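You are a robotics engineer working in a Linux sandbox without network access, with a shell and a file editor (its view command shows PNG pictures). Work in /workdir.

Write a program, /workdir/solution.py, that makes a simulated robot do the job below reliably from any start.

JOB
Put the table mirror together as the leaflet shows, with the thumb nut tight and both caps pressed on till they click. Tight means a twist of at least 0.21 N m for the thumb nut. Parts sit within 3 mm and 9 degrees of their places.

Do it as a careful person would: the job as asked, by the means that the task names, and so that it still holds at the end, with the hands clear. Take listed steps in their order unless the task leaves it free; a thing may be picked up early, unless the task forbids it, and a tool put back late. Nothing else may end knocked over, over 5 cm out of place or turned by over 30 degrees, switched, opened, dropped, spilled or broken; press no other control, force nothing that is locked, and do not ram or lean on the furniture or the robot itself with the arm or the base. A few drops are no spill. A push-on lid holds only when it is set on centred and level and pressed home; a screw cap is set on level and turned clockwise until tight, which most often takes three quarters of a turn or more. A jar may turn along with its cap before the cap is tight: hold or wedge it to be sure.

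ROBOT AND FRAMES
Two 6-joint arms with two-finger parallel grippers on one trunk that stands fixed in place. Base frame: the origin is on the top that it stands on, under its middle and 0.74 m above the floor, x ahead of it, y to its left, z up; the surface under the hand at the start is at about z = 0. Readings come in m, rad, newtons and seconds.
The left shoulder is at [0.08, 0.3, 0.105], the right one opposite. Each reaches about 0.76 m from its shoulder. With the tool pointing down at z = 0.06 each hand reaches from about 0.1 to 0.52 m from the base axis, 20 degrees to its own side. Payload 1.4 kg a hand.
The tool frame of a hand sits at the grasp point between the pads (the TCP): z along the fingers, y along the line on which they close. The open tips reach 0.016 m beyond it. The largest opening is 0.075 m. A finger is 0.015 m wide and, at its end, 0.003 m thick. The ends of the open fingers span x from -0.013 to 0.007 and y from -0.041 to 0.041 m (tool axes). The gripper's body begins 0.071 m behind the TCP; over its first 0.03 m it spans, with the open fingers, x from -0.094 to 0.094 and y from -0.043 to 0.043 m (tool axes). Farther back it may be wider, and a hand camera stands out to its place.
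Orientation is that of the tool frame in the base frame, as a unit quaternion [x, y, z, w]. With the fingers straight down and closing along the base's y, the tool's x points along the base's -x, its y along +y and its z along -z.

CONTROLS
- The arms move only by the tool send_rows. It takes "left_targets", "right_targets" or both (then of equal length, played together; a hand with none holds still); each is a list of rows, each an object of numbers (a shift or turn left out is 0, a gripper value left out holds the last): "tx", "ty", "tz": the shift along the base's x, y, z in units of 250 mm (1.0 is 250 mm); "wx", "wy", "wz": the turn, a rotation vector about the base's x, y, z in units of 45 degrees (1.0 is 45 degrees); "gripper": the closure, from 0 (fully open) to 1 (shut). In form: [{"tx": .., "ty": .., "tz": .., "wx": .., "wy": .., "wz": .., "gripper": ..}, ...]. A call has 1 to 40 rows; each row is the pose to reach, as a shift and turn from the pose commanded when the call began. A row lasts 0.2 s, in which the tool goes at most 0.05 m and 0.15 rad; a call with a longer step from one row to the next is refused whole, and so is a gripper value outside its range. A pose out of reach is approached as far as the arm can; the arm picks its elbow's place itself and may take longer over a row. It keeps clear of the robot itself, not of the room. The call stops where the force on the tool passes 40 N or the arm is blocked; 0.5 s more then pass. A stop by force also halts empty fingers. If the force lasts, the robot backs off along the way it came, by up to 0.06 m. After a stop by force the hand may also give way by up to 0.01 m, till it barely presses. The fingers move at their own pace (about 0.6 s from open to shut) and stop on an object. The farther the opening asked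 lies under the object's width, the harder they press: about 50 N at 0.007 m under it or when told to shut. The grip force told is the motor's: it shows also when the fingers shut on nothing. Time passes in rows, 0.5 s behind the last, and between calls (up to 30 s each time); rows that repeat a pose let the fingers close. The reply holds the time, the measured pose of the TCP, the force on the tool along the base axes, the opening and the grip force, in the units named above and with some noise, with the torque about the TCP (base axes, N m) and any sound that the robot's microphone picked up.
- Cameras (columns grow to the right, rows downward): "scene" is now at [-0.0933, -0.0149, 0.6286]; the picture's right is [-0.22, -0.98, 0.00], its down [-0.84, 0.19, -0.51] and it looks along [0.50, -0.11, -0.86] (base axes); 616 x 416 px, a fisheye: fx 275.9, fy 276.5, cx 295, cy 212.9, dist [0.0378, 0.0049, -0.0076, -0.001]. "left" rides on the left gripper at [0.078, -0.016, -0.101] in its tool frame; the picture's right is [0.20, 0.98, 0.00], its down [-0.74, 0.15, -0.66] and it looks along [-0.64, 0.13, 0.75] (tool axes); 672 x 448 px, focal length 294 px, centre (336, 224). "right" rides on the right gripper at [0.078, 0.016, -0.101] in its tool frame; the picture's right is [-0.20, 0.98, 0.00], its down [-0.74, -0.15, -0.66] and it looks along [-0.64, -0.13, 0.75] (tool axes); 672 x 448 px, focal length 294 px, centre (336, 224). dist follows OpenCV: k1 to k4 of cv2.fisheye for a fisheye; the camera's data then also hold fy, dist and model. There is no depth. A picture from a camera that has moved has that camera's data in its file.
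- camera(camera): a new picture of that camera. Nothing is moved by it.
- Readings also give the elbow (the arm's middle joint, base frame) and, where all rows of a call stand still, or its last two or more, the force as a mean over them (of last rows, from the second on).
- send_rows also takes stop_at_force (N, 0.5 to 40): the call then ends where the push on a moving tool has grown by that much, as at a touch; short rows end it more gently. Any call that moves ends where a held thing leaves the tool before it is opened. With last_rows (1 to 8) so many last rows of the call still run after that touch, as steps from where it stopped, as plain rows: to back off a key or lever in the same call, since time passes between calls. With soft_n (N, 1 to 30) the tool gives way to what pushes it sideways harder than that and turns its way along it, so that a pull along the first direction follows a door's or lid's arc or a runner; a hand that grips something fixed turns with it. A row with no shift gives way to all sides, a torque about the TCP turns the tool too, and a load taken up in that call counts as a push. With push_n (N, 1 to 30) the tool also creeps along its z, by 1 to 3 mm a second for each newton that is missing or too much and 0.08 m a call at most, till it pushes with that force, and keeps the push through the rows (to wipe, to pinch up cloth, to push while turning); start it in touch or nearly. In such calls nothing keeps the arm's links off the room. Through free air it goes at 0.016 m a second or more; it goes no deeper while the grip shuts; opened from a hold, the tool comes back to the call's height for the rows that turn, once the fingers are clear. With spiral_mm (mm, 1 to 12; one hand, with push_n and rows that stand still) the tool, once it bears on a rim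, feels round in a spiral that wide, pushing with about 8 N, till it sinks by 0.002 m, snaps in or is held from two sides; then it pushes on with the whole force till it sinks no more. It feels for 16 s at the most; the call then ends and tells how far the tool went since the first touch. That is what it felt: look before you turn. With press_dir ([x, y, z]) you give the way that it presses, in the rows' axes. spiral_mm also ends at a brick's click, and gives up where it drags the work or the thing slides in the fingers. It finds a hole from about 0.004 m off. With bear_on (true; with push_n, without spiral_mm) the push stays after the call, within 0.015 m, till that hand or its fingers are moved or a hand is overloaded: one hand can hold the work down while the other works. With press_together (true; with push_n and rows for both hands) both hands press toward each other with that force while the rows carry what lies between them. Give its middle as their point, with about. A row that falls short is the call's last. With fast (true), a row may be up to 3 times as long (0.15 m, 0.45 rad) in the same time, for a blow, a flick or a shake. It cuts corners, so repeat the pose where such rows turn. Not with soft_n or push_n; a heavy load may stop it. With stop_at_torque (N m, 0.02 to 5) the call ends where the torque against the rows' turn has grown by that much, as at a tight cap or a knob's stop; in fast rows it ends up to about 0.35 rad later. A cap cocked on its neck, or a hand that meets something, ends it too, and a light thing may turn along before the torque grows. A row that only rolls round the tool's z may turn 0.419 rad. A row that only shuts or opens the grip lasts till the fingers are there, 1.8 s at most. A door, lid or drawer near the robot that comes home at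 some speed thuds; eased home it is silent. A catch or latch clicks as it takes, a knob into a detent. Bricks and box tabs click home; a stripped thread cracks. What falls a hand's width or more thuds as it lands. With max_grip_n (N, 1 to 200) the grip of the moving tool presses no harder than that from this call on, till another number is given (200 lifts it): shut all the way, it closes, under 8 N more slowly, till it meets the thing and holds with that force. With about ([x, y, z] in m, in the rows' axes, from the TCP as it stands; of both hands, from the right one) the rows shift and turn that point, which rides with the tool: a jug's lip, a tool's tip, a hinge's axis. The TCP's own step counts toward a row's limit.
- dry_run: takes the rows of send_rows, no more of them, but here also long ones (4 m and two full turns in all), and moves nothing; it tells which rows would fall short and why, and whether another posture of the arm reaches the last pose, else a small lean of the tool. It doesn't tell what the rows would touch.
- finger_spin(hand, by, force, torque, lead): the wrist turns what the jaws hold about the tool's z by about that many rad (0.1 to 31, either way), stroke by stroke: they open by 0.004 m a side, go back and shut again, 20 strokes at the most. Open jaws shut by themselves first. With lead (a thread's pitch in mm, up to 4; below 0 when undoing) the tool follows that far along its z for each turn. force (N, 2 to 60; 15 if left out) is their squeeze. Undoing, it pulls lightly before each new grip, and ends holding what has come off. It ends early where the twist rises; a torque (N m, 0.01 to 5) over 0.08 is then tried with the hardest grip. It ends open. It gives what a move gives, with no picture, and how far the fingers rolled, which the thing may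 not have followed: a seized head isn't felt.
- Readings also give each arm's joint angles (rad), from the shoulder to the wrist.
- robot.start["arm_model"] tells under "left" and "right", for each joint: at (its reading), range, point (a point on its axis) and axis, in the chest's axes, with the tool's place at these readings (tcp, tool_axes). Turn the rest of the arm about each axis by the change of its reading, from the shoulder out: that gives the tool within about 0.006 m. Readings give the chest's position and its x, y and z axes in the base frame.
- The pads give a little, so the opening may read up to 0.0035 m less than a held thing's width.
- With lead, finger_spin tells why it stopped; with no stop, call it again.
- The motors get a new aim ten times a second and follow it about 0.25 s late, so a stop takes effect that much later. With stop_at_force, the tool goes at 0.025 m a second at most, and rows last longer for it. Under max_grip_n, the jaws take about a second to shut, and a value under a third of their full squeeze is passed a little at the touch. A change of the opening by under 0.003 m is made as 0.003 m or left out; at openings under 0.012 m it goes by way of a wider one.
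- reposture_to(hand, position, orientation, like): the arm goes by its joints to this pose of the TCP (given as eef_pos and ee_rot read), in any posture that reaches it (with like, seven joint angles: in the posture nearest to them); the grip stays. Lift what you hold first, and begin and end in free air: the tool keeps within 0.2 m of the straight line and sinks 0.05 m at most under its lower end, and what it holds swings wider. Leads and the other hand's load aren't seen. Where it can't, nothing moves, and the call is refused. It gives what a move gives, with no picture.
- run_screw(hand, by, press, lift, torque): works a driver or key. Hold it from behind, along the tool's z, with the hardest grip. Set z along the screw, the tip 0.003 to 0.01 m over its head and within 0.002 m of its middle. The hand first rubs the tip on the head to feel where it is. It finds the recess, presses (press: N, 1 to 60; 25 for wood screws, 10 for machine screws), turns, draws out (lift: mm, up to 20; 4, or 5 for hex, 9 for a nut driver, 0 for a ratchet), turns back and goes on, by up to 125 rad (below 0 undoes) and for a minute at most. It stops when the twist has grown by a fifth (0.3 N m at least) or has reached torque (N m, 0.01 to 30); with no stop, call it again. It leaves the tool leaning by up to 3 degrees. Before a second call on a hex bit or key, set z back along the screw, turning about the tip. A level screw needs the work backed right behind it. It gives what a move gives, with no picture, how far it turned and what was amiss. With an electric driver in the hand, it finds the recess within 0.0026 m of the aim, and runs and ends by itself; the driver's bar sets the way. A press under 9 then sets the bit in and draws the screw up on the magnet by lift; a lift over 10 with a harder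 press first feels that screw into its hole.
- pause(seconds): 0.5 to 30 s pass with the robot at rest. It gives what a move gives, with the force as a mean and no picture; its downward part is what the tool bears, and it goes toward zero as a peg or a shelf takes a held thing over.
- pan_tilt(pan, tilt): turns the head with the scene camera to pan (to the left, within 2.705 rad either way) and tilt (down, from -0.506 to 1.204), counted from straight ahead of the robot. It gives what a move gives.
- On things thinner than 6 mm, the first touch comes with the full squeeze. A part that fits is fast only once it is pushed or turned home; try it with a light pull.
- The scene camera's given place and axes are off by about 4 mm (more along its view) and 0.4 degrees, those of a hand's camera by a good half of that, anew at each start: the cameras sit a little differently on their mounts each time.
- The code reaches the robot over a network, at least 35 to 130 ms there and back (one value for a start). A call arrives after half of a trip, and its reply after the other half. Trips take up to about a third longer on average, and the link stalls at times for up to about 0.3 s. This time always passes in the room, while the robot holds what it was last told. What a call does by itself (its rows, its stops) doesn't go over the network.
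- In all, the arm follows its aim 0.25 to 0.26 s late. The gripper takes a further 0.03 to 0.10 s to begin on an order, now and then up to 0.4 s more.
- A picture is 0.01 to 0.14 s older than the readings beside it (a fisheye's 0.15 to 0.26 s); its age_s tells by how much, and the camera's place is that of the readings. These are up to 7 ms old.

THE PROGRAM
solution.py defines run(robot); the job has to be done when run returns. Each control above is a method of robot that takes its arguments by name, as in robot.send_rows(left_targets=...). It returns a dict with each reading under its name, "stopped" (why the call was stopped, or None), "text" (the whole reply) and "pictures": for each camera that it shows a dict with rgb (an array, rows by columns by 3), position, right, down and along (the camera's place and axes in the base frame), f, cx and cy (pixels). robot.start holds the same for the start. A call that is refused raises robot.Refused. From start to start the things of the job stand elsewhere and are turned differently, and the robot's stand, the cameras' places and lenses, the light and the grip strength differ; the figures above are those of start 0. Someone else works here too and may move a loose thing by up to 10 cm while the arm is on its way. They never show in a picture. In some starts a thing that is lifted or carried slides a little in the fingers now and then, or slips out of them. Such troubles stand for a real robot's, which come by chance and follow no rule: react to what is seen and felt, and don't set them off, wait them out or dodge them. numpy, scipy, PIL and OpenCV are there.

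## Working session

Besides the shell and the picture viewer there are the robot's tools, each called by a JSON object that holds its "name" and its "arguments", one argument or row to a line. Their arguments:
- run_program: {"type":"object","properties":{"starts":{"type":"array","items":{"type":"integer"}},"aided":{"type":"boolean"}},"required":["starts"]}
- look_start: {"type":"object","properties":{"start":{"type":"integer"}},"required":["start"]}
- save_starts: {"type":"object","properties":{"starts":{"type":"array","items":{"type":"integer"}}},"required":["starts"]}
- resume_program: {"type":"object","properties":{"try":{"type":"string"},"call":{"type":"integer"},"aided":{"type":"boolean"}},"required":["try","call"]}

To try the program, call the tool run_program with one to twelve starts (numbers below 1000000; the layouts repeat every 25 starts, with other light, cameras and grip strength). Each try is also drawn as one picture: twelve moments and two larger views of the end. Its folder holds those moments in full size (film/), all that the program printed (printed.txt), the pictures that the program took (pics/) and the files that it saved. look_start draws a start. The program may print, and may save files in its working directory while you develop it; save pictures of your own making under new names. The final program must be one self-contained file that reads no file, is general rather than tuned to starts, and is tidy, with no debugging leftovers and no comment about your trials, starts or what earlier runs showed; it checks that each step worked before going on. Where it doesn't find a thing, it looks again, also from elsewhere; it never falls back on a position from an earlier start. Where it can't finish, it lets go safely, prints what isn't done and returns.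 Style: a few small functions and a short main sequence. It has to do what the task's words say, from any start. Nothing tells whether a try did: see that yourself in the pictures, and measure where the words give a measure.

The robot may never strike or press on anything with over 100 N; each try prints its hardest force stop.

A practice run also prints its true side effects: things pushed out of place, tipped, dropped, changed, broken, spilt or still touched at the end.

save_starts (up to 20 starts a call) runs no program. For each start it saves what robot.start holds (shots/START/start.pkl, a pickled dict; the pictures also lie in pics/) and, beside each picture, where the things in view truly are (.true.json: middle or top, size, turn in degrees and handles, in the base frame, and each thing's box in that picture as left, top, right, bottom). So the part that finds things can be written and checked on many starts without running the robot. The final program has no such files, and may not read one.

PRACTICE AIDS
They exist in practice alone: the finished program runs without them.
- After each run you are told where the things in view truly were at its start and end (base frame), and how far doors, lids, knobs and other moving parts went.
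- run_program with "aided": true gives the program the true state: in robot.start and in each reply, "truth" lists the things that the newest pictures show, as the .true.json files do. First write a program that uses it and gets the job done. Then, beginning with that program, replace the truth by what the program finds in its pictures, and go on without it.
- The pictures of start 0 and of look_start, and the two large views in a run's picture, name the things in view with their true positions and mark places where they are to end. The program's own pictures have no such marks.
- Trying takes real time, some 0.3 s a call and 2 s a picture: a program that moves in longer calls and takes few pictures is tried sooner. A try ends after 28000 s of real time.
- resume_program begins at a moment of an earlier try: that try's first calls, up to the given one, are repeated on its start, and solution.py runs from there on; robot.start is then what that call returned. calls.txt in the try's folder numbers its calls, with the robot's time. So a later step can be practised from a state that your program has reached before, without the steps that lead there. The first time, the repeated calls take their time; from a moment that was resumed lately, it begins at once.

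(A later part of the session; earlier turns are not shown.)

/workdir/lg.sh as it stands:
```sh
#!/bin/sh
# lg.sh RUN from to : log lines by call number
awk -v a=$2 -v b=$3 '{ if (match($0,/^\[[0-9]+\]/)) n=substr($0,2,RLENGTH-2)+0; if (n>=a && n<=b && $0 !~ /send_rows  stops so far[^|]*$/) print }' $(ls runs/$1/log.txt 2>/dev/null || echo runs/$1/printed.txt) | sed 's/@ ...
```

{"name": "run_program", "arguments": {
  "starts": [225,235,238,241,242,243,246,247,248,249,226,228]
}}

```text
start 225: the program ran to its end; ended at 811 s after 428 calls; force stops 0; side effects: none; picture: runs/030_start225/film.png
truly, at the start (base frame, m): mirror foot middle [0.185, -0.196, 0.044], turned -16.0 degrees; cream column middle [0.365, -0.129, 0.025], turned -31.0 degrees; crossbar middle [0.136, 0.051, 0.016], turned -50.0 degrees; forked post middle [0.243, 0.035, 0.059], turned -45.0 degrees; forked post middle [0.289, -0.012, 0.059], turned -45.0 degrees; round mirror middle [0.591, -0.314, 0.08], turned -45.0 degrees; thumb nut middle [0.469, -0.347, 0.008], turned -103.0 degrees; post cap middle [0.487, -0.452, 0.009], turned -33.0 degrees; post cap middle [0.393, -0.305, 0.009], turned -77.0 degrees; leaflet middle [0.563, 0.046, 0.133], turned -47.0 degrees
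truly, at the end (base frame, m): mirror foot middle [0.222, -0.104, 0.044], turned -109.0 degrees; cream column middle [0.222, -0.103, 0.041], turned 18.0 degrees; crossbar middle [0.222, -0.104, 0.082], turned -110.0 degrees; forked post middle [0.249, -0.029, 0.127], turned -110.0 degrees; forked post middle [0.195, -0.179, 0.127], turned -109.0 degrees; round mirror middle [0.222, -0.104, 0.162], turned 70.0 degrees; thumb nut middle [0.222, -0.104, 0.083], turned -85.0 degrees; post cap middle [0.249, -0.029, 0.179], turned 70.0 degrees; post cap middle [0.195, -0.179, 0.179], turned -19.0 degrees; leaflet middle [0.563, 0.046, 0.133], turned -47.0 degrees
the mirror is assembled
[428] end 1222s cpu 84

start 235: the program ran to its end; ended at 926 s after 469 calls; force stops 0; side effects: none; picture: runs/030_start235/film.png
truly, at the start (base frame, m): mirror foot middle [0.31, -0.086, 0.044], turned -35.0 degrees; cream column middle [0.192, 0.212, 0.025], turned 80.0 degrees; crossbar middle [0.236, 0.303, 0.016], turned 179.0 degrees; forked post middle [0.346, 0.203, 0.059], turned -90.0 degrees; forked post middle [0.346, 0.137, 0.059], turned -90.0 degrees; round mirror middle [0.346, -0.29, 0.08], turned -90.0 degrees; thumb nut middle [0.491, -0.293, 0.008], turned 65.0 degrees; post cap middle [0.223, -0.325, 0.009], turned 114.0 degrees; post cap middle [0.178, 0.037, 0.009], turned -120.0 degrees; leaflet middle [0.542, -0.026, 0.133], turned -88.0 degrees
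truly, at the end (base frame, m): mirror foot middle [0.236, -0.052, 0.044], turned 51.0 degrees; cream column middle [0.236, -0.053, 0.041], turned -51.0 degrees; crossbar middle [0.236, -0.052, 0.082], turned -124.0 degrees; forked post middle [0.281, 0.014, 0.127], turned -124.0 degrees; forked post middle [0.191, -0.118, 0.127], turned -124.0 degrees; round mirror middle [0.236, -0.052, 0.162], turned -124.0 degrees; thumb nut middle [0.236, -0.052, 0.083], turned 30.0 degrees; post cap middle [0.191, -0.118, 0.179], turned -124.0 degrees; post cap middle [0.281, 0.014, 0.179], turned 146.0 degrees; leaflet middle [0.542, -0.026, 0.133], turned -88.0 degrees
the mirror is assembled
[469] end 1336s cpu 84

start 238: the program ran to its end; ended at 940 s after 479 calls; force stops 0; side effects: none; picture: runs/030_start238/film.png
truly, at the start (base frame, m): mirror foot middle [0.412, -0.072, 0.044], turned -73.0 degrees; cream column middle [0.229, -0.012, 0.025], turned 54.0 degrees; crossbar middle [0.224, -0.181, 0.016], turned -12.0 degrees; forked post middle [0.243, 0.105, 0.059], turned -45.0 degrees; forked post middle [0.289, 0.059, 0.059], turned -45.0 degrees; round mirror middle [0.591, -0.243, 0.08], turned -45.0 degrees; thumb nut middle [0.385, -0.479, 0.008], turned 69.0 degrees; post cap middle [0.545, -0.282, 0.009], turned -78.0 degrees; post cap middle [0.507, -0.469, 0.009], turned -72.0 degrees; leaflet middle [0.564, 0.121, 0.133], turned -47.0 degrees
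truly, at the end (base frame, m): mirror foot middle [0.142, -0.039, 0.044], turned -107.0 degrees; cream column middle [0.143, -0.039, 0.041], turned 59.0 degrees; crossbar middle [0.142, -0.039, 0.082], turned 73.0 degrees; forked post middle [0.165, 0.037, 0.127], turned -107.0 degrees; forked post middle [0.119, -0.116, 0.127], turned -107.0 degrees; round mirror middle [0.142, -0.039, 0.162], turned 73.0 degrees; thumb nut middle [0.142, -0.039, 0.083], turned 36.0 degrees; post cap middle [0.119, -0.116, 0.179], turned -17.0 degrees; post cap middle [0.165, 0.037, 0.179], turned 163.0 degrees; leaflet middle [0.564, 0.121, 0.133], turned -47.0 degrees
the mirror is assembled
[479] end 1331s cpu 95

start 241: the program ran to its end; ended at 123 s after 47 calls; force stops 0; side effects: none; picture: runs/030_start241/film.png
truly, at the start (base frame, m): mirror foot middle [0.328, -0.223, 0.044], turned -54.0 degrees; cream column middle [0.351, -0.105, 0.025], turned 82.0 degrees; crossbar middle [0.159, -0.24, 0.016], turned 124.0 degrees; forked post middle [0.207, -0.001, 0.059], turned -45.0 degrees; forked post middle [0.254, -0.047, 0.059], turned -45.0 degrees; round mirror middle [0.556, -0.349, 0.08], turned -45.0 degrees; post cap middle [0.457, -0.126, 0.009], turned -131.0 degrees; post cap middle [0.396, -0.381, 0.009], turned 169.0 degrees; leaflet middle [0.562, -0.035, 0.133], turned -43.0 degrees
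truly, at the end (base frame, m): mirror foot middle [0.328, -0.223, 0.044], turned -54.0 degrees; cream column middle [0.351, -0.105, 0.025], turned 82.0 degrees; crossbar middle [0.159, -0.24, 0.016], turned 124.0 degrees; forked post middle [0.207, -0.001, 0.059], turned -45.0 degrees; forked post middle [0.254, -0.047, 0.059], turned -45.0 degrees; round mirror middle [0.556, -0.349, 0.08], turned -45.0 degrees; thumb nut middle [0.233, -0.396, 0.008], turned -124.0 degrees; post cap middle [0.457, -0.126, 0.009], turned -131.0 degrees; post cap middle [0.396, -0.381, 0.009], turned 169.0 degrees; leaflet middle [0.562, -0.035, 0.133], turned -43.0 degrees
[41] TROUBLE no place on the table suits all steps 
[42] TROUBLE no place on the table suits all steps 
[43] TROUBLE no place on the table suits all steps 
[44] TROUBLE no place on the table suits all steps 
[45] TROUBLE no place on the table suits all steps 
[46] TROUBLE no place on the table suits all steps 
not done: foot, column, crossbar, nut, post 1, post 2, mirror, cap 1, cap 2
[47] end 254s cpu 46

start 242: the program ran to its end; ended at 860 s after 454 calls; force stops 0; side effects: none; picture: runs/030_start242/film.png
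truly, at the start (base frame, m): mirror foot middle [0.378, -0.11, 0.044], turned -110.0 degrees; cream column middle [0.315, 0.13, 0.025], turned 144.0 degrees; crossbar middle [0.073, 0.069, 0.016], turned -33.0 degrees; forked post middle [0.243, 0.105, 0.059], turned -45.0 degrees; forked post middle [0.289, 0.059, 0.059], turned -45.0 degrees; round mirror middle [0.591, -0.243, 0.08], turned -45.0 degrees; thumb nut middle [0.561, -0.111, 0.008], turned -178.0 degrees; post cap middle [0.372, -0.294, 0.009], turned -93.0 degrees; post cap middle [0.386, -0.383, 0.009], turned -117.0 degrees; leaflet middle [0.59, 0.088, 0.133], turned -43.0 degrees
truly, at the end (base frame, m): mirror foot middle [0.211, -0.031, 0.044], turned -99.0 degrees; cream column middle [0.211, -0.031, 0.041], turned 98.0 degrees; crossbar middle [0.211, -0.031, 0.082], turned -100.0 degrees; forked post middle [0.224, 0.048, 0.127], turned -100.0 degrees; forked post middle [0.198, -0.11, 0.127], turned -99.0 degrees; round mirror middle [0.211, -0.031, 0.162], turned 80.0 degrees; thumb nut middle [0.211, -0.031, 0.083], turned 123.0 degrees; post cap middle [0.198, -0.11, 0.179], turned -9.0 degrees; post cap middle [0.224, 0.048, 0.179], turned -10.0 degrees; leaflet middle [0.59, 0.088, 0.133], turned -43.0 degrees
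[105] TROUBLE the left arm was stopped 
the mirror is assembled
[454] end 1237s cpu 98

start 243: the program ran to its end; ended at 769 s after 418 calls; force stops 0; side effects: none; picture: runs/030_start243/film.png
truly, at the start (base frame, m): mirror foot middle [0.372, 0.048, 0.044], turned -29.0 degrees; cream column middle [0.206, -0.071, 0.025], turned 61.0 degrees; crossbar middle [0.085, -0.177, 0.016], turned 177.0 degrees; forked post middle [0.147, 0.096, 0.059], turned 0.0 degrees; forked post middle [0.213, 0.096, 0.059], turned 0.0 degrees; round mirror middle [0.64, 0.096, 0.08], turned 0.0 degrees; thumb nut middle [0.348, -0.126, 0.008], turned 166.0 degrees; post cap middle [0.549, -0.025, 0.009], turned 65.0 degrees; post cap middle [0.519, 0.145, 0.009], turned 130.0 degrees; leaflet middle [0.521, 0.324, 0.133], turned 3.0 degrees
truly, at the end (base frame, m): mirror foot middle [0.292, -0.033, 0.044], turned -94.0 degrees; cream column middle [0.292, -0.033, 0.041], turned 54.0 degrees; crossbar middle [0.291, -0.033, 0.082], turned 85.0 degrees; forked post middle [0.298, 0.046, 0.127], turned 85.0 degrees; forked post middle [0.285, -0.113, 0.127], turned -95.0 degrees; round mirror middle [0.292, -0.033, 0.162], turned -95.0 degrees; thumb nut middle [0.292, -0.033, 0.083], turned 108.0 degrees; post cap middle [0.285, -0.113, 0.179], turned 85.0 degrees; post cap middle [0.298, 0.046, 0.179], turned -6.0 degrees; leaflet middle [0.521, 0.324, 0.133], turned 3.0 degrees
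the mirror is assembled
[418] end 1190s cpu 82

start 246: the program ran to its end; ended at 1270 s after 577 calls; force stops 0; side effects: none; picture: runs/030_start246/film.png
truly, at the start (base frame, m): mirror foot middle [0.31, -0.101, 0.044], turned 140.0 degrees; cream column middle [0.442, -0.025, 0.025], turned -140.0 degrees; crossbar middle [0.239, 0.196, 0.016], turned 69.0 degrees; forked post middle [0.396, 0.153, 0.059], turned -90.0 degrees; forked post middle [0.396, 0.087, 0.059], turned -90.0 degrees; round mirror middle [0.396, -0.34, 0.08], turned -90.0 degrees; thumb nut middle [0.447, -0.206, 0.008], turned -148.0 degrees; post cap middle [0.185, -0.06, 0.009], turned 29.0 degrees; leaflet middle [0.624, -0.094, 0.133], turned -90.0 degrees
truly, at the end (base frame, m): mirror foot middle [0.211, 0.03, 0.044], turned 54.0 degrees; cream column middle [0.212, 0.03, 0.041], turned -98.0 degrees; crossbar middle [0.211, 0.03, 0.082], turned 51.0 degrees; forked post middle [0.396, 0.153, 0.059], turned -90.0 degrees; forked post middle [0.396, 0.087, 0.059], turned -90.0 degrees; round mirror middle [0.396, -0.34, 0.08], turned -90.0 degrees; thumb nut middle [0.211, 0.03, 0.083], turned 29.0 degrees; post cap middle [0.295, -0.494, 0.009], turned -131.0 degrees; post cap middle [0.185, -0.06, 0.009], turned 29.0 degrees
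[334] TROUBLE the post 1 does not go into its place 
[380] TROUBLE the post 1 does not go into its place 
[429] TROUBLE the post 1 does not go into its place 
[471] TROUBLE the post 1 does not go into its place 
[517] TROUBLE the post 1 does not go into its place 
[561] TROUBLE the post 1 does not go into its place 
not done: post 1, post 2, mirror, cap 1, cap 2
[577] end 1927s cpu 94

start 247: the program ran to its end; ended at 767 s after 393 calls; force stops 0; side effects: none; picture: runs/030_start247/film.png
truly, at the start (base frame, m): mirror foot middle [0.185, -0.148, 0.044], turned -178.0 degrees; cream column middle [0.362, -0.146, 0.025], turned -38.0 degrees; crossbar middle [0.076, 0.124, 0.016], turned 152.0 degrees; forked post middle [0.172, 0.035, 0.059], turned -45.0 degrees; forked post middle [0.218, -0.012, 0.059], turned -45.0 degrees; round mirror middle [0.52, -0.314, 0.08], turned -45.0 degrees; thumb nut middle [0.437, -0.324, 0.008], turned -172.0 degrees; post cap middle [0.408, -0.174, 0.009], turned -75.0 degrees; post cap middle [0.389, -0.371, 0.009], turned -13.0 degrees; leaflet middle [0.535, 0.002, 0.133], turned -45.0 degrees
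truly, at the end (base frame, m): mirror foot middle [0.111, -0.068, 0.044], turned 87.0 degrees; cream column middle [0.111, -0.068, 0.041], turned 39.0 degrees; crossbar middle [0.111, -0.069, 0.082], turned 86.0 degrees; forked post middle [0.116, 0.011, 0.127], turned -94.0 degrees; forked post middle [0.106, -0.148, 0.127], turned -94.0 degrees; round mirror middle [0.111, -0.069, 0.162], turned 86.0 degrees; thumb nut middle [0.111, -0.068, 0.083], turned -90.0 degrees; post cap middle [0.116, 0.011, 0.18], turned -93.0 degrees; post cap middle [0.106, -0.148, 0.179], turned 86.0 degrees; leaflet middle [0.535, 0.002, 0.133], turned -45.0 degrees
the mirror is assembled
[393] end 1119s cpu 77

start 248: the program ran to its end; ended at 801 s after 414 calls; force stops 0; side effects: none; picture: runs/030_start248/film.png
truly, at the start (base frame, m): mirror foot middle [0.32, -0.06, 0.044], turned -5.0 degrees; cream column middle [0.455, -0.198, 0.025], turned 93.0 degrees; crossbar middle [0.386, 0.285, 0.016], turned -149.0 degrees; forked post middle [0.396, 0.153, 0.059], turned -90.0 degrees; forked post middle [0.396, 0.087, 0.059], turned -90.0 degrees; round mirror middle [0.396, -0.34, 0.08], turned -90.0 degrees; thumb nut middle [0.235, -0.232, 0.008], turned 40.0 degrees; post cap middle [0.353, -0.182, 0.009], turned -163.0 degrees; post cap middle [0.232, -0.439, 0.009], turned 123.0 degrees
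truly, at the end (base frame, m): mirror foot middle [0.145, -0.002, 0.044], turned 76.0 degrees; cream column middle [0.144, -0.001, 0.041], turned 139.0 degrees; crossbar middle [0.145, -0.001, 0.082], turned 76.0 degrees; forked post middle [0.125, -0.079, 0.127], turned -105.0 degrees; forked post middle [0.165, 0.076, 0.127], turned -104.0 degrees; round mirror middle [0.145, -0.001, 0.162], turned 76.0 degrees; thumb nut middle [0.145, -0.002, 0.083], turned 108.0 degrees; post cap middle [0.165, 0.076, 0.18], turned 166.0 degrees; post cap middle [0.125, -0.079, 0.179], turned -105.0 degrees; leaflet middle [0.618, -0.141, 0.133], turned -89.0 degrees
the mirror is assembled
[414] end 1142s cpu 70

start 249: the program ran to its end; ended at 831 s after 411 calls; force stops 0; side effects: none; picture: runs/030_start249/film.png
truly, at the start (base frame, m): mirror foot middle [0.409, -0.045, 0.044], turned -133.0 degrees; cream column middle [0.322, 0.138, 0.025], turned 137.0 degrees; crossbar middle [0.218, -0.225, 0.016], turned 79.0 degrees; forked post middle [0.243, 0.105, 0.059], turned -45.0 degrees; forked post middle [0.289, 0.059, 0.059], turned -45.0 degrees; round mirror middle [0.591, -0.243, 0.08], turned -45.0 degrees; thumb nut middle [0.463, -0.257, 0.008], turned 89.0 degrees; post cap middle [0.305, -0.135, 0.009], turned 53.0 degrees; post cap middle [0.377, -0.251, 0.009], turned 150.0 degrees; leaflet middle [0.601, 0.088, 0.133], turned -44.0 degrees
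truly, at the end (base frame, m): mirror foot middle [0.138, -0.018, 0.044], turned -94.0 degrees; cream column middle [0.138, -0.018, 0.041], turned 69.0 degrees; crossbar middle [0.137, -0.018, 0.082], turned 86.0 degrees; forked post middle [0.143, 0.062, 0.127], turned -94.0 degrees; forked post middle [0.132, -0.098, 0.127], turned -94.0 degrees; round mirror middle [0.137, -0.018, 0.162], turned 86.0 degrees; thumb nut middle [0.138, -0.018, 0.083], turned 79.0 degrees; post cap middle [0.143, 0.062, 0.179], turned -5.0 degrees; post cap middle [0.132, -0.098, 0.179], turned -94.0 degrees; leaflet middle [0.601, 0.088, 0.133], turned -44.0 degrees
the mirror is assembled
[411] end 1225s cpu 77

start 226: the program ran to its end; ended at 1155 s after 756 calls; force stops 0; side effects: none; picture: runs/030_start226/film.png
truly, at the start (base frame, m): mirror foot middle [0.294, -0.17, 0.044], turned -162.0 degrees; cream column middle [0.106, 0.026, 0.025], turned 3.0 degrees; crossbar middle [0.342, 0.057, 0.016], turned -43.0 degrees; forked post middle [0.172, 0.105, 0.059], turned -45.0 degrees; forked post middle [0.218, 0.059, 0.059], turned -45.0 degrees; round mirror middle [0.52, -0.243, 0.08], turned -45.0 degrees; thumb nut middle [0.236, -0.054, 0.008], turned 114.0 degrees; post cap middle [0.126, -0.183, 0.009], turned 119.0 degrees; post cap middle [0.466, -0.1, 0.009], turned -129.0 degrees; leaflet middle [0.561, 0.031, 0.133], turned -46.0 degrees
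truly, at the end (base frame, m): mirror foot middle [0.309, -0.122, 0.044], turned 41.0 degrees; cream column middle [0.31, -0.122, 0.041], turned -102.0 degrees; crossbar middle [0.309, -0.122, 0.082], turned -135.0 degrees; forked post middle [0.366, -0.066, 0.127], turned 45.0 degrees; forked post middle [0.252, -0.178, 0.127], turned -135.0 degrees; round mirror middle [0.309, -0.122, 0.162], turned 45.0 degrees; thumb nut middle [0.309, -0.122, 0.083], turned 94.0 degrees; post cap middle [0.243, 0.22, 0.009], turned -61.0 degrees; post cap middle [0.252, -0.178, 0.179], turned -136.0 degrees; leaflet middle [0.561, 0.031, 0.133], turned -46.0 degrees
[50] TROUBLE not found: nut 
[470] TROUBLE the left hand does not get to its place 
[516] TROUBLE the left hand does not get to its place 
[617] TROUBLE the right hand does not get to its place 
[663] TROUBLE the right hand does not get to its place 
[709] TROUBLE the right hand does not get to its place 
[755] TROUBLE the right hand does not get to its place 
not done: cap 2
[756] end 1536s cpu 136

start 228: the program ran to its end; ended at 817 s after 418 calls; force stops 0; side effects: none; picture: runs/030_start228/film.png
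truly, at the start (base frame, m): mirror foot middle [0.345, -0.085, 0.044], turned 178.0 degrees; cream column middle [0.247, -0.16, 0.025], turned 121.0 degrees; crossbar middle [0.082, -0.091, 0.016], turned -117.0 degrees; forked post middle [0.172, 0.105, 0.059], turned -45.0 degrees; forked post middle [0.218, 0.059, 0.059], turned -45.0 degrees; round mirror middle [0.52, -0.243, 0.08], turned -45.0 degrees; thumb nut middle [0.52, -0.142, 0.008], turned -158.0 degrees; post cap middle [0.266, -0.218, 0.009], turned 152.0 degrees; post cap middle [0.307, -0.262, 0.009], turned 76.0 degrees; leaflet middle [0.573, 0.022, 0.133], turned -51.0 degrees
truly, at the end (base frame, m): mirror foot middle [0.187, -0.082, 0.044], turned 72.0 degrees; cream column middle [0.187, -0.082, 0.041], turned 108.0 degrees; crossbar middle [0.187, -0.082, 0.082], turned -109.0 degrees; forked post middle [0.213, -0.006, 0.127], turned -109.0 degrees; forked post middle [0.162, -0.158, 0.127], turned -109.0 degrees; round mirror middle [0.187, -0.082, 0.162], turned 71.0 degrees; thumb nut middle [0.187, -0.082, 0.083], turned 23.0 degrees; post cap middle [0.213, -0.006, 0.179], turned 161.0 degrees; post cap middle [0.162, -0.158, 0.179], turned 161.0 degrees
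[70] TROUBLE the column is not where it should be 
the mirror is assembled
[418] end 1225s cpu 97
```

```bash
cd /workdir; ./lg.sh 030_start241 0 47 170; echo; ./lg.sh 030_start246 230 385 170
```

```text
[9] look l hant 91/196 | 
[17] look r hant 91/192 | 
[17] CHECKPOINT foot 23s
[18] guess s leaflet 1.16 [ 0.55 -0.03] up1
[18] guess s foot 1.18 [ 0.32 -0.22] up1
[18] guess s rack 0.74 [ 0.55 -0.34] up1
[18] guess s holder 1.03 [ 0.23 -0.02] up1
[18] guess s crossbar 1.09 [ 0.16 -0.23] up1
[18] guess s column 1.36 [ 0.35 -0.1 ] up1
[18] guess s cap 1 1.18 [ 0.45 -0.12] up1
[18] guess s cap 2 1.13 [ 0.39 -0.37] up1
[18] guess s nut 1.32 [ 0.23 -0.39] up1
[18] look s foo 91/87 rac 85/123 hol 88/111 cro 85/160 col 88/37 cap1 99/33 cap2 92/30 !nut 69/39 p0.8 | 
[19] look l  | 
[20] look r foo 99/53 cap2 96/84 | 
[22] look r foo 96/106 cro 92/45 nut 92/163 cap2 97/83 | 
[24] look r hol 90/99 pos1 86/80 pos2 90/153 col 94/145 cap1 97/117 | 
[26] look r rac 94/171 mir 73/135 cap2 96/100 | 
[29] look l cro 93/168 hol 95/91 foo 91/155 pos2 95/81 pos1 82/80 col 85/63 | 
[31] look l pos1 92/87 foo 86/100 cro 98/97 col 97/130 cap1 96/73 | 
[33] look l foo 85/137 cro 96/114 col 96/199 cap1 96/116 | 
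[36] look r foo 96/144 cro 84/112 nut 93/172 cap2 97/81 | 
[38] look r cro 84/156 foo 93/182 hol 96/121 pos1 94/155 pos2 80/77 col 91/88 | 
[40] look r hol 96/62 pos1 95/81 pos2 82/70 col 99/122 cap1 95/112 | 
[40] CHECKPOINT foot 145s
[41] look s foo 94/86 rac 88/22 hol 77>1mm>86/112 cro 89/161 pos2 91/36 pos1 89/39 col 88/36 cap1 82/17 cap2 88/28 | 
[41] TROUBLE no place on the table suits all steps @ place_foot>choose_site
setback: no place on the table suits all steps
[41] CHECKPOINT foot 161s
[42] look s foo 94/86 rac 91/22 hol 76/112 cro 90/160 pos2 89/39 pos1 91/39 col 82/36 cap1 81/17 cap2 92/27 | 
[42] TROUBLE no place on the table suits all steps @ place_foot>choose_site
setback: no place on the table suits all steps
[42] CHECKPOINT foot 181s
[43] look s foo 91/86 rac 98/22 hol 77/112 cro 90/160 pos2 89/39 pos1 91/38 col 85/36 cap1 82/17 cap2 92/27 | 
[43] TROUBLE no place on the table suits all steps @ place_foot>choose_site
setback: no place on the table suits all steps
[43] CHECKPOINT foot 200s
[44] look s foo 90/86 rac 89/23 hol 76>0mm>84/112 cro 89/160 pos2 86/39 pos1 92/38 col 93/36 cap1 82/17 cap2 92/27 | 
[44] TROUBLE no place on the table suits all steps @ place_foot>choose_site
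setback: no place on the table suits all steps
[44] CHECKPOINT foot 214s
[45] look s foo 94/86 rac 90/23 hol 79/112 cro 89/160 pos2 89/40 pos1 92/38 col 88/36 cap1 81/17 cap2 92/27 | 
[45] TROUBLE no place on the table suits all steps @ place_foot>choose_site
setback: no place on the table suits all steps
[45] CHECKPOINT foot 232s
[46] look s foo 94/86 rac 88/23 hol 77/112 cro 89/160 pos2 87/40 pos1 92/37 col 91/36 cap1 80/17 cap2 92/27 | 
[46] TROUBLE no place on the table suits all steps @ place_foot>choose_site
setback: no place on the table suits all steps
not done: foot, column, crossbar, nut, post 1, post 2, mirror, cap 1, cap 2
[47] end 254s cpu 46 {'pan_tilt': 1, 'n pan_tilt': 1, 'send_rows': 51, 'n send_rows': 26, 'camera': 33, 'n camera': 20}

[230] look l cro 94/78 foo 92/293 col 82/77 nut 93/230 cap1 95/135 | 
[235] stroke -181 z1.2 M 0.06
[246] stroke -178 z0.7 M 0.05 0.08 0.06 0.06 0.09 0.05 0.14
[250] send_rows STOP stopped in row 7 (left hand): the torque grew by the amount asked; the commanded pose is now the measured one
[251] stroke -20 z0.7 M -0.06
[252] look l cro 93/82 foo 93/285 col 94/78 nut 93/220 cap1 88/28 | 
[268] stroke -11 z0.5 M 0.02 0.04 0.06 0.04 0.04 0.06 0.12 0.27 0.33 0.33 0.37 0.38 0.39 0.43
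[271] look l cro 97/99 foo 99/254 hol 98/113 pos1 87/217 col 99/49 nut 93/190 cap1 97/93 | 
done: nut
[271] CHECKPOINT post 1 799s
[272] look s foo 91/81 rac 87/110 cro 68/70 mir 70/65 col 98/15 cap1 95/40 !nut 53/34 p0.3 cap2 99/17 | 
[272] choice left 8 1.7
[274] look l hol 97/87 pos1 91/143 pos2 81/87 | 
[276] look l hol 93/88 pos1 93/148 pos2 92/114 | 
[278] look l hol 92/88 pos1 94/148 pos2 90/113 | 
[278] steered left [-0.8 -0.1 -1.0 0.2 -0.0 0.1] 3 calls
[278] at post 1 pitch 15 roll 0 up -1.0
[281] look l pos1 96/80 hol 92/85 pos2 92/106 | 
[281] in hand post 1 [0.4 0.0 0.9 0.0 -0.5 0.1] w15.0
[283] look l pos1 77/158 foo 99/53 cro 93/71 col 99/50 nut 96/206 cap1 92/65 | 
[287] look l pos1 62>1mm>72/159 foo 93/70 cro 97/99 pos2 73/90 col 97/73 nut 88/228 cap1 97/40 | 
[289] look l pos1 77>1mm>88/223 foo 90/75 cro 99/101 col 97/85 nut 89/226 cap1 97/40 | 
[290] steered post 1 [0.6 -0.8 -0.6 -0.4 -0.1 -0.4] 8 calls
[294] lowered post 1 [-0.1 -1.2 17.1 1.0 -1.5 1.3]
[295] send_rows  the left tool went since the first touch: [-0.0003, -0.0006, -0.0027]
[296] look l pos1 91/156 foo 98/101 cro 96/114 pos2 90/163 col 85/75 nut 87/224 | 
[298] look l pos1 86/166 foo 94/99 cro 95/117 col 88/77 nut 86/219 | 
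[301] look l pos1 91/222 foo 99/80 cro 97/108 col 94/66 nut 91/219 | 
[304] look l pos1 92/222 foo 99/79 cro 96/114 col 90/65 nut 91/219 | 
[307] look l pos1 91/222 foo 99/74 cro 97/110 col 90/61 nut 92/222 | 
[307] steered post 1 [-0.3 0.7 0.6 0.4 0.0 -0.0] 10 calls
[311] lowered post 1 [0.2 -1.7 18.1 0.4 -1.3 0.5]
[312] send_rows  the left tool went since the first touch: [-0.0002, -0.0011, -0.0039]
[313] look l pos1 89/152 foo 96/108 cro 98/110 pos2 89/175 col 84/78 nut 87/225 | 
[315] look l pos1 91/133 foo 75>1mm>96/99 cro 50>1mm>94/110 col 85/82 nut 90/222 | 
[320] look l pos1 94/222 foo 99/78 cro 56>1mm>98/118 col 86/68 nut 90/215 | 
[324] look l pos1 90/223 foo 99/85 cro 95/110 pos2 79/175 col 92/74 nut 92/219 | 
[327] look l pos1 94/220 foo 99/73 cro 97/111 pos2 81/177 col 88/62 nut 92/221 | 
[327] steered post 1 [0.0 0.4 0.2 0.1 -0.1 0.2] 13 calls
[331] lowered post 1 [1.0 -2.6 18.7 0.7 -1.3 0.4]
[332] send_rows  the left tool went since the first touch: [-0.0004, -0.0005, -0.0037]
[333] look l pos1 89/155 foo 99/107 cro 96/113 hol 95/73 pos2 90/179 col 78/75 nut 87/222 | 
[334] TROUBLE the post 1 does not go into its place @ fit_part>insert
setback: the post 1 does not go into its place
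[334] CHECKPOINT post 1 1056s
[335] look s foo 96/91 rac 86/110 !cro 64/71 p0.8 !pos2 11/32 p1.0 mir 71/65 cap1 97/41 !nut 67/51 p0.4 cap2 93/16 | 
[337] look l pos1 98/223 foo 99/53 cro 94/83 col 99/46 nut 96/200 cap1 91/26 | 
[340] look l pos1 92/222 foo 99/78 cro 96/113 col 86/64 nut 91/221 | 
[340] steered post 1 [-0.1 0.3 0.1 0.1 0.2 -0.2] 4 calls
[344] lowered post 1 [0.5 -2.1 17.8 1.0 -1.7 0.4]
[345] send_rows  the left tool went since the first touch: [-0.0003, -0.0009, -0.0031]
[346] look l pos1 89/157 foo 96/104 cro 98/116 pos2 89/179 col 76/74 nut 87/221 | 
[348] look l pos1 88/166 foo 95/101 cro 94/121 pos2 80/175 col 83/75 nut 81/218 | 
[353] look l pos1 92/223 foo 90/83 cro 83/114 pos2 80/175 col 81/72 nut 88/217 | 
[358] look l pos1 93/220 foo 99/79 cro 95/112 pos2 78/178 col 85/66 nut 91/219 | 
[358] steered post 1 [0.1 -0.6 -0.2 -0.0 -0.2 0.2] 11 calls
[362] lowered post 1 [0.2 -0.4 18.3 1.2 -1.4 0.7]
[363] send_rows  the left tool went since the first touch: [-0.0001, -0.001, -0.0034]
[364] look l pos1 91/156 foo 99/99 cro 99/111 hol 89/83 pos2 88/179 col 80/73 nut 88/223 | 
[366] look l pos1 88/158 foo 99/98 cro 96/116 hol 96/84 pos2 90/180 col 86/75 nut 88/223 | 
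[370] look l pos1 92/220 foo 96/84 cro 93/116 hol 94/92 pos2 84/181 col 83/67 nut 93/219 | 
[373] look l pos1 92/222 foo 99/75 cro 98/113 hol 92/90 pos2 88/181 col 91/65 nut 92/221 | 
[373] steered post 1 [-0.4 0.4 -0.4 0.1 0.4 -0.1] 8 calls
[377] lowered post 1 [0.5 -1.8 18.0 1.1 -1.6 0.6]
[378] send_rows  the left tool went since the first touch: [-0.0002, -0.0009, -0.0029]
[379] look l pos1 90/156 foo 97/103 cro 96/115 hol 92/88 pos2 89/182 col 78/71 nut 88/221 | 
[380] TROUBLE the post 1 does not go into its place @ fit_part>insert
setback: the post 1 does not go into its place
[380] CHECKPOINT post 1 1262s
[381] look s foo 88/92 rac 87/111 !cro 63/66 p0.8 !pos2 13/25 p1.0 mir 71/65 cap1 96/41 nut 77/51 cap2 93/16 | 
[383] look l pos1 98/221 foo 99/51 cro 96/85 col 97/44 nut 94/200 cap1 95/27 | 
```

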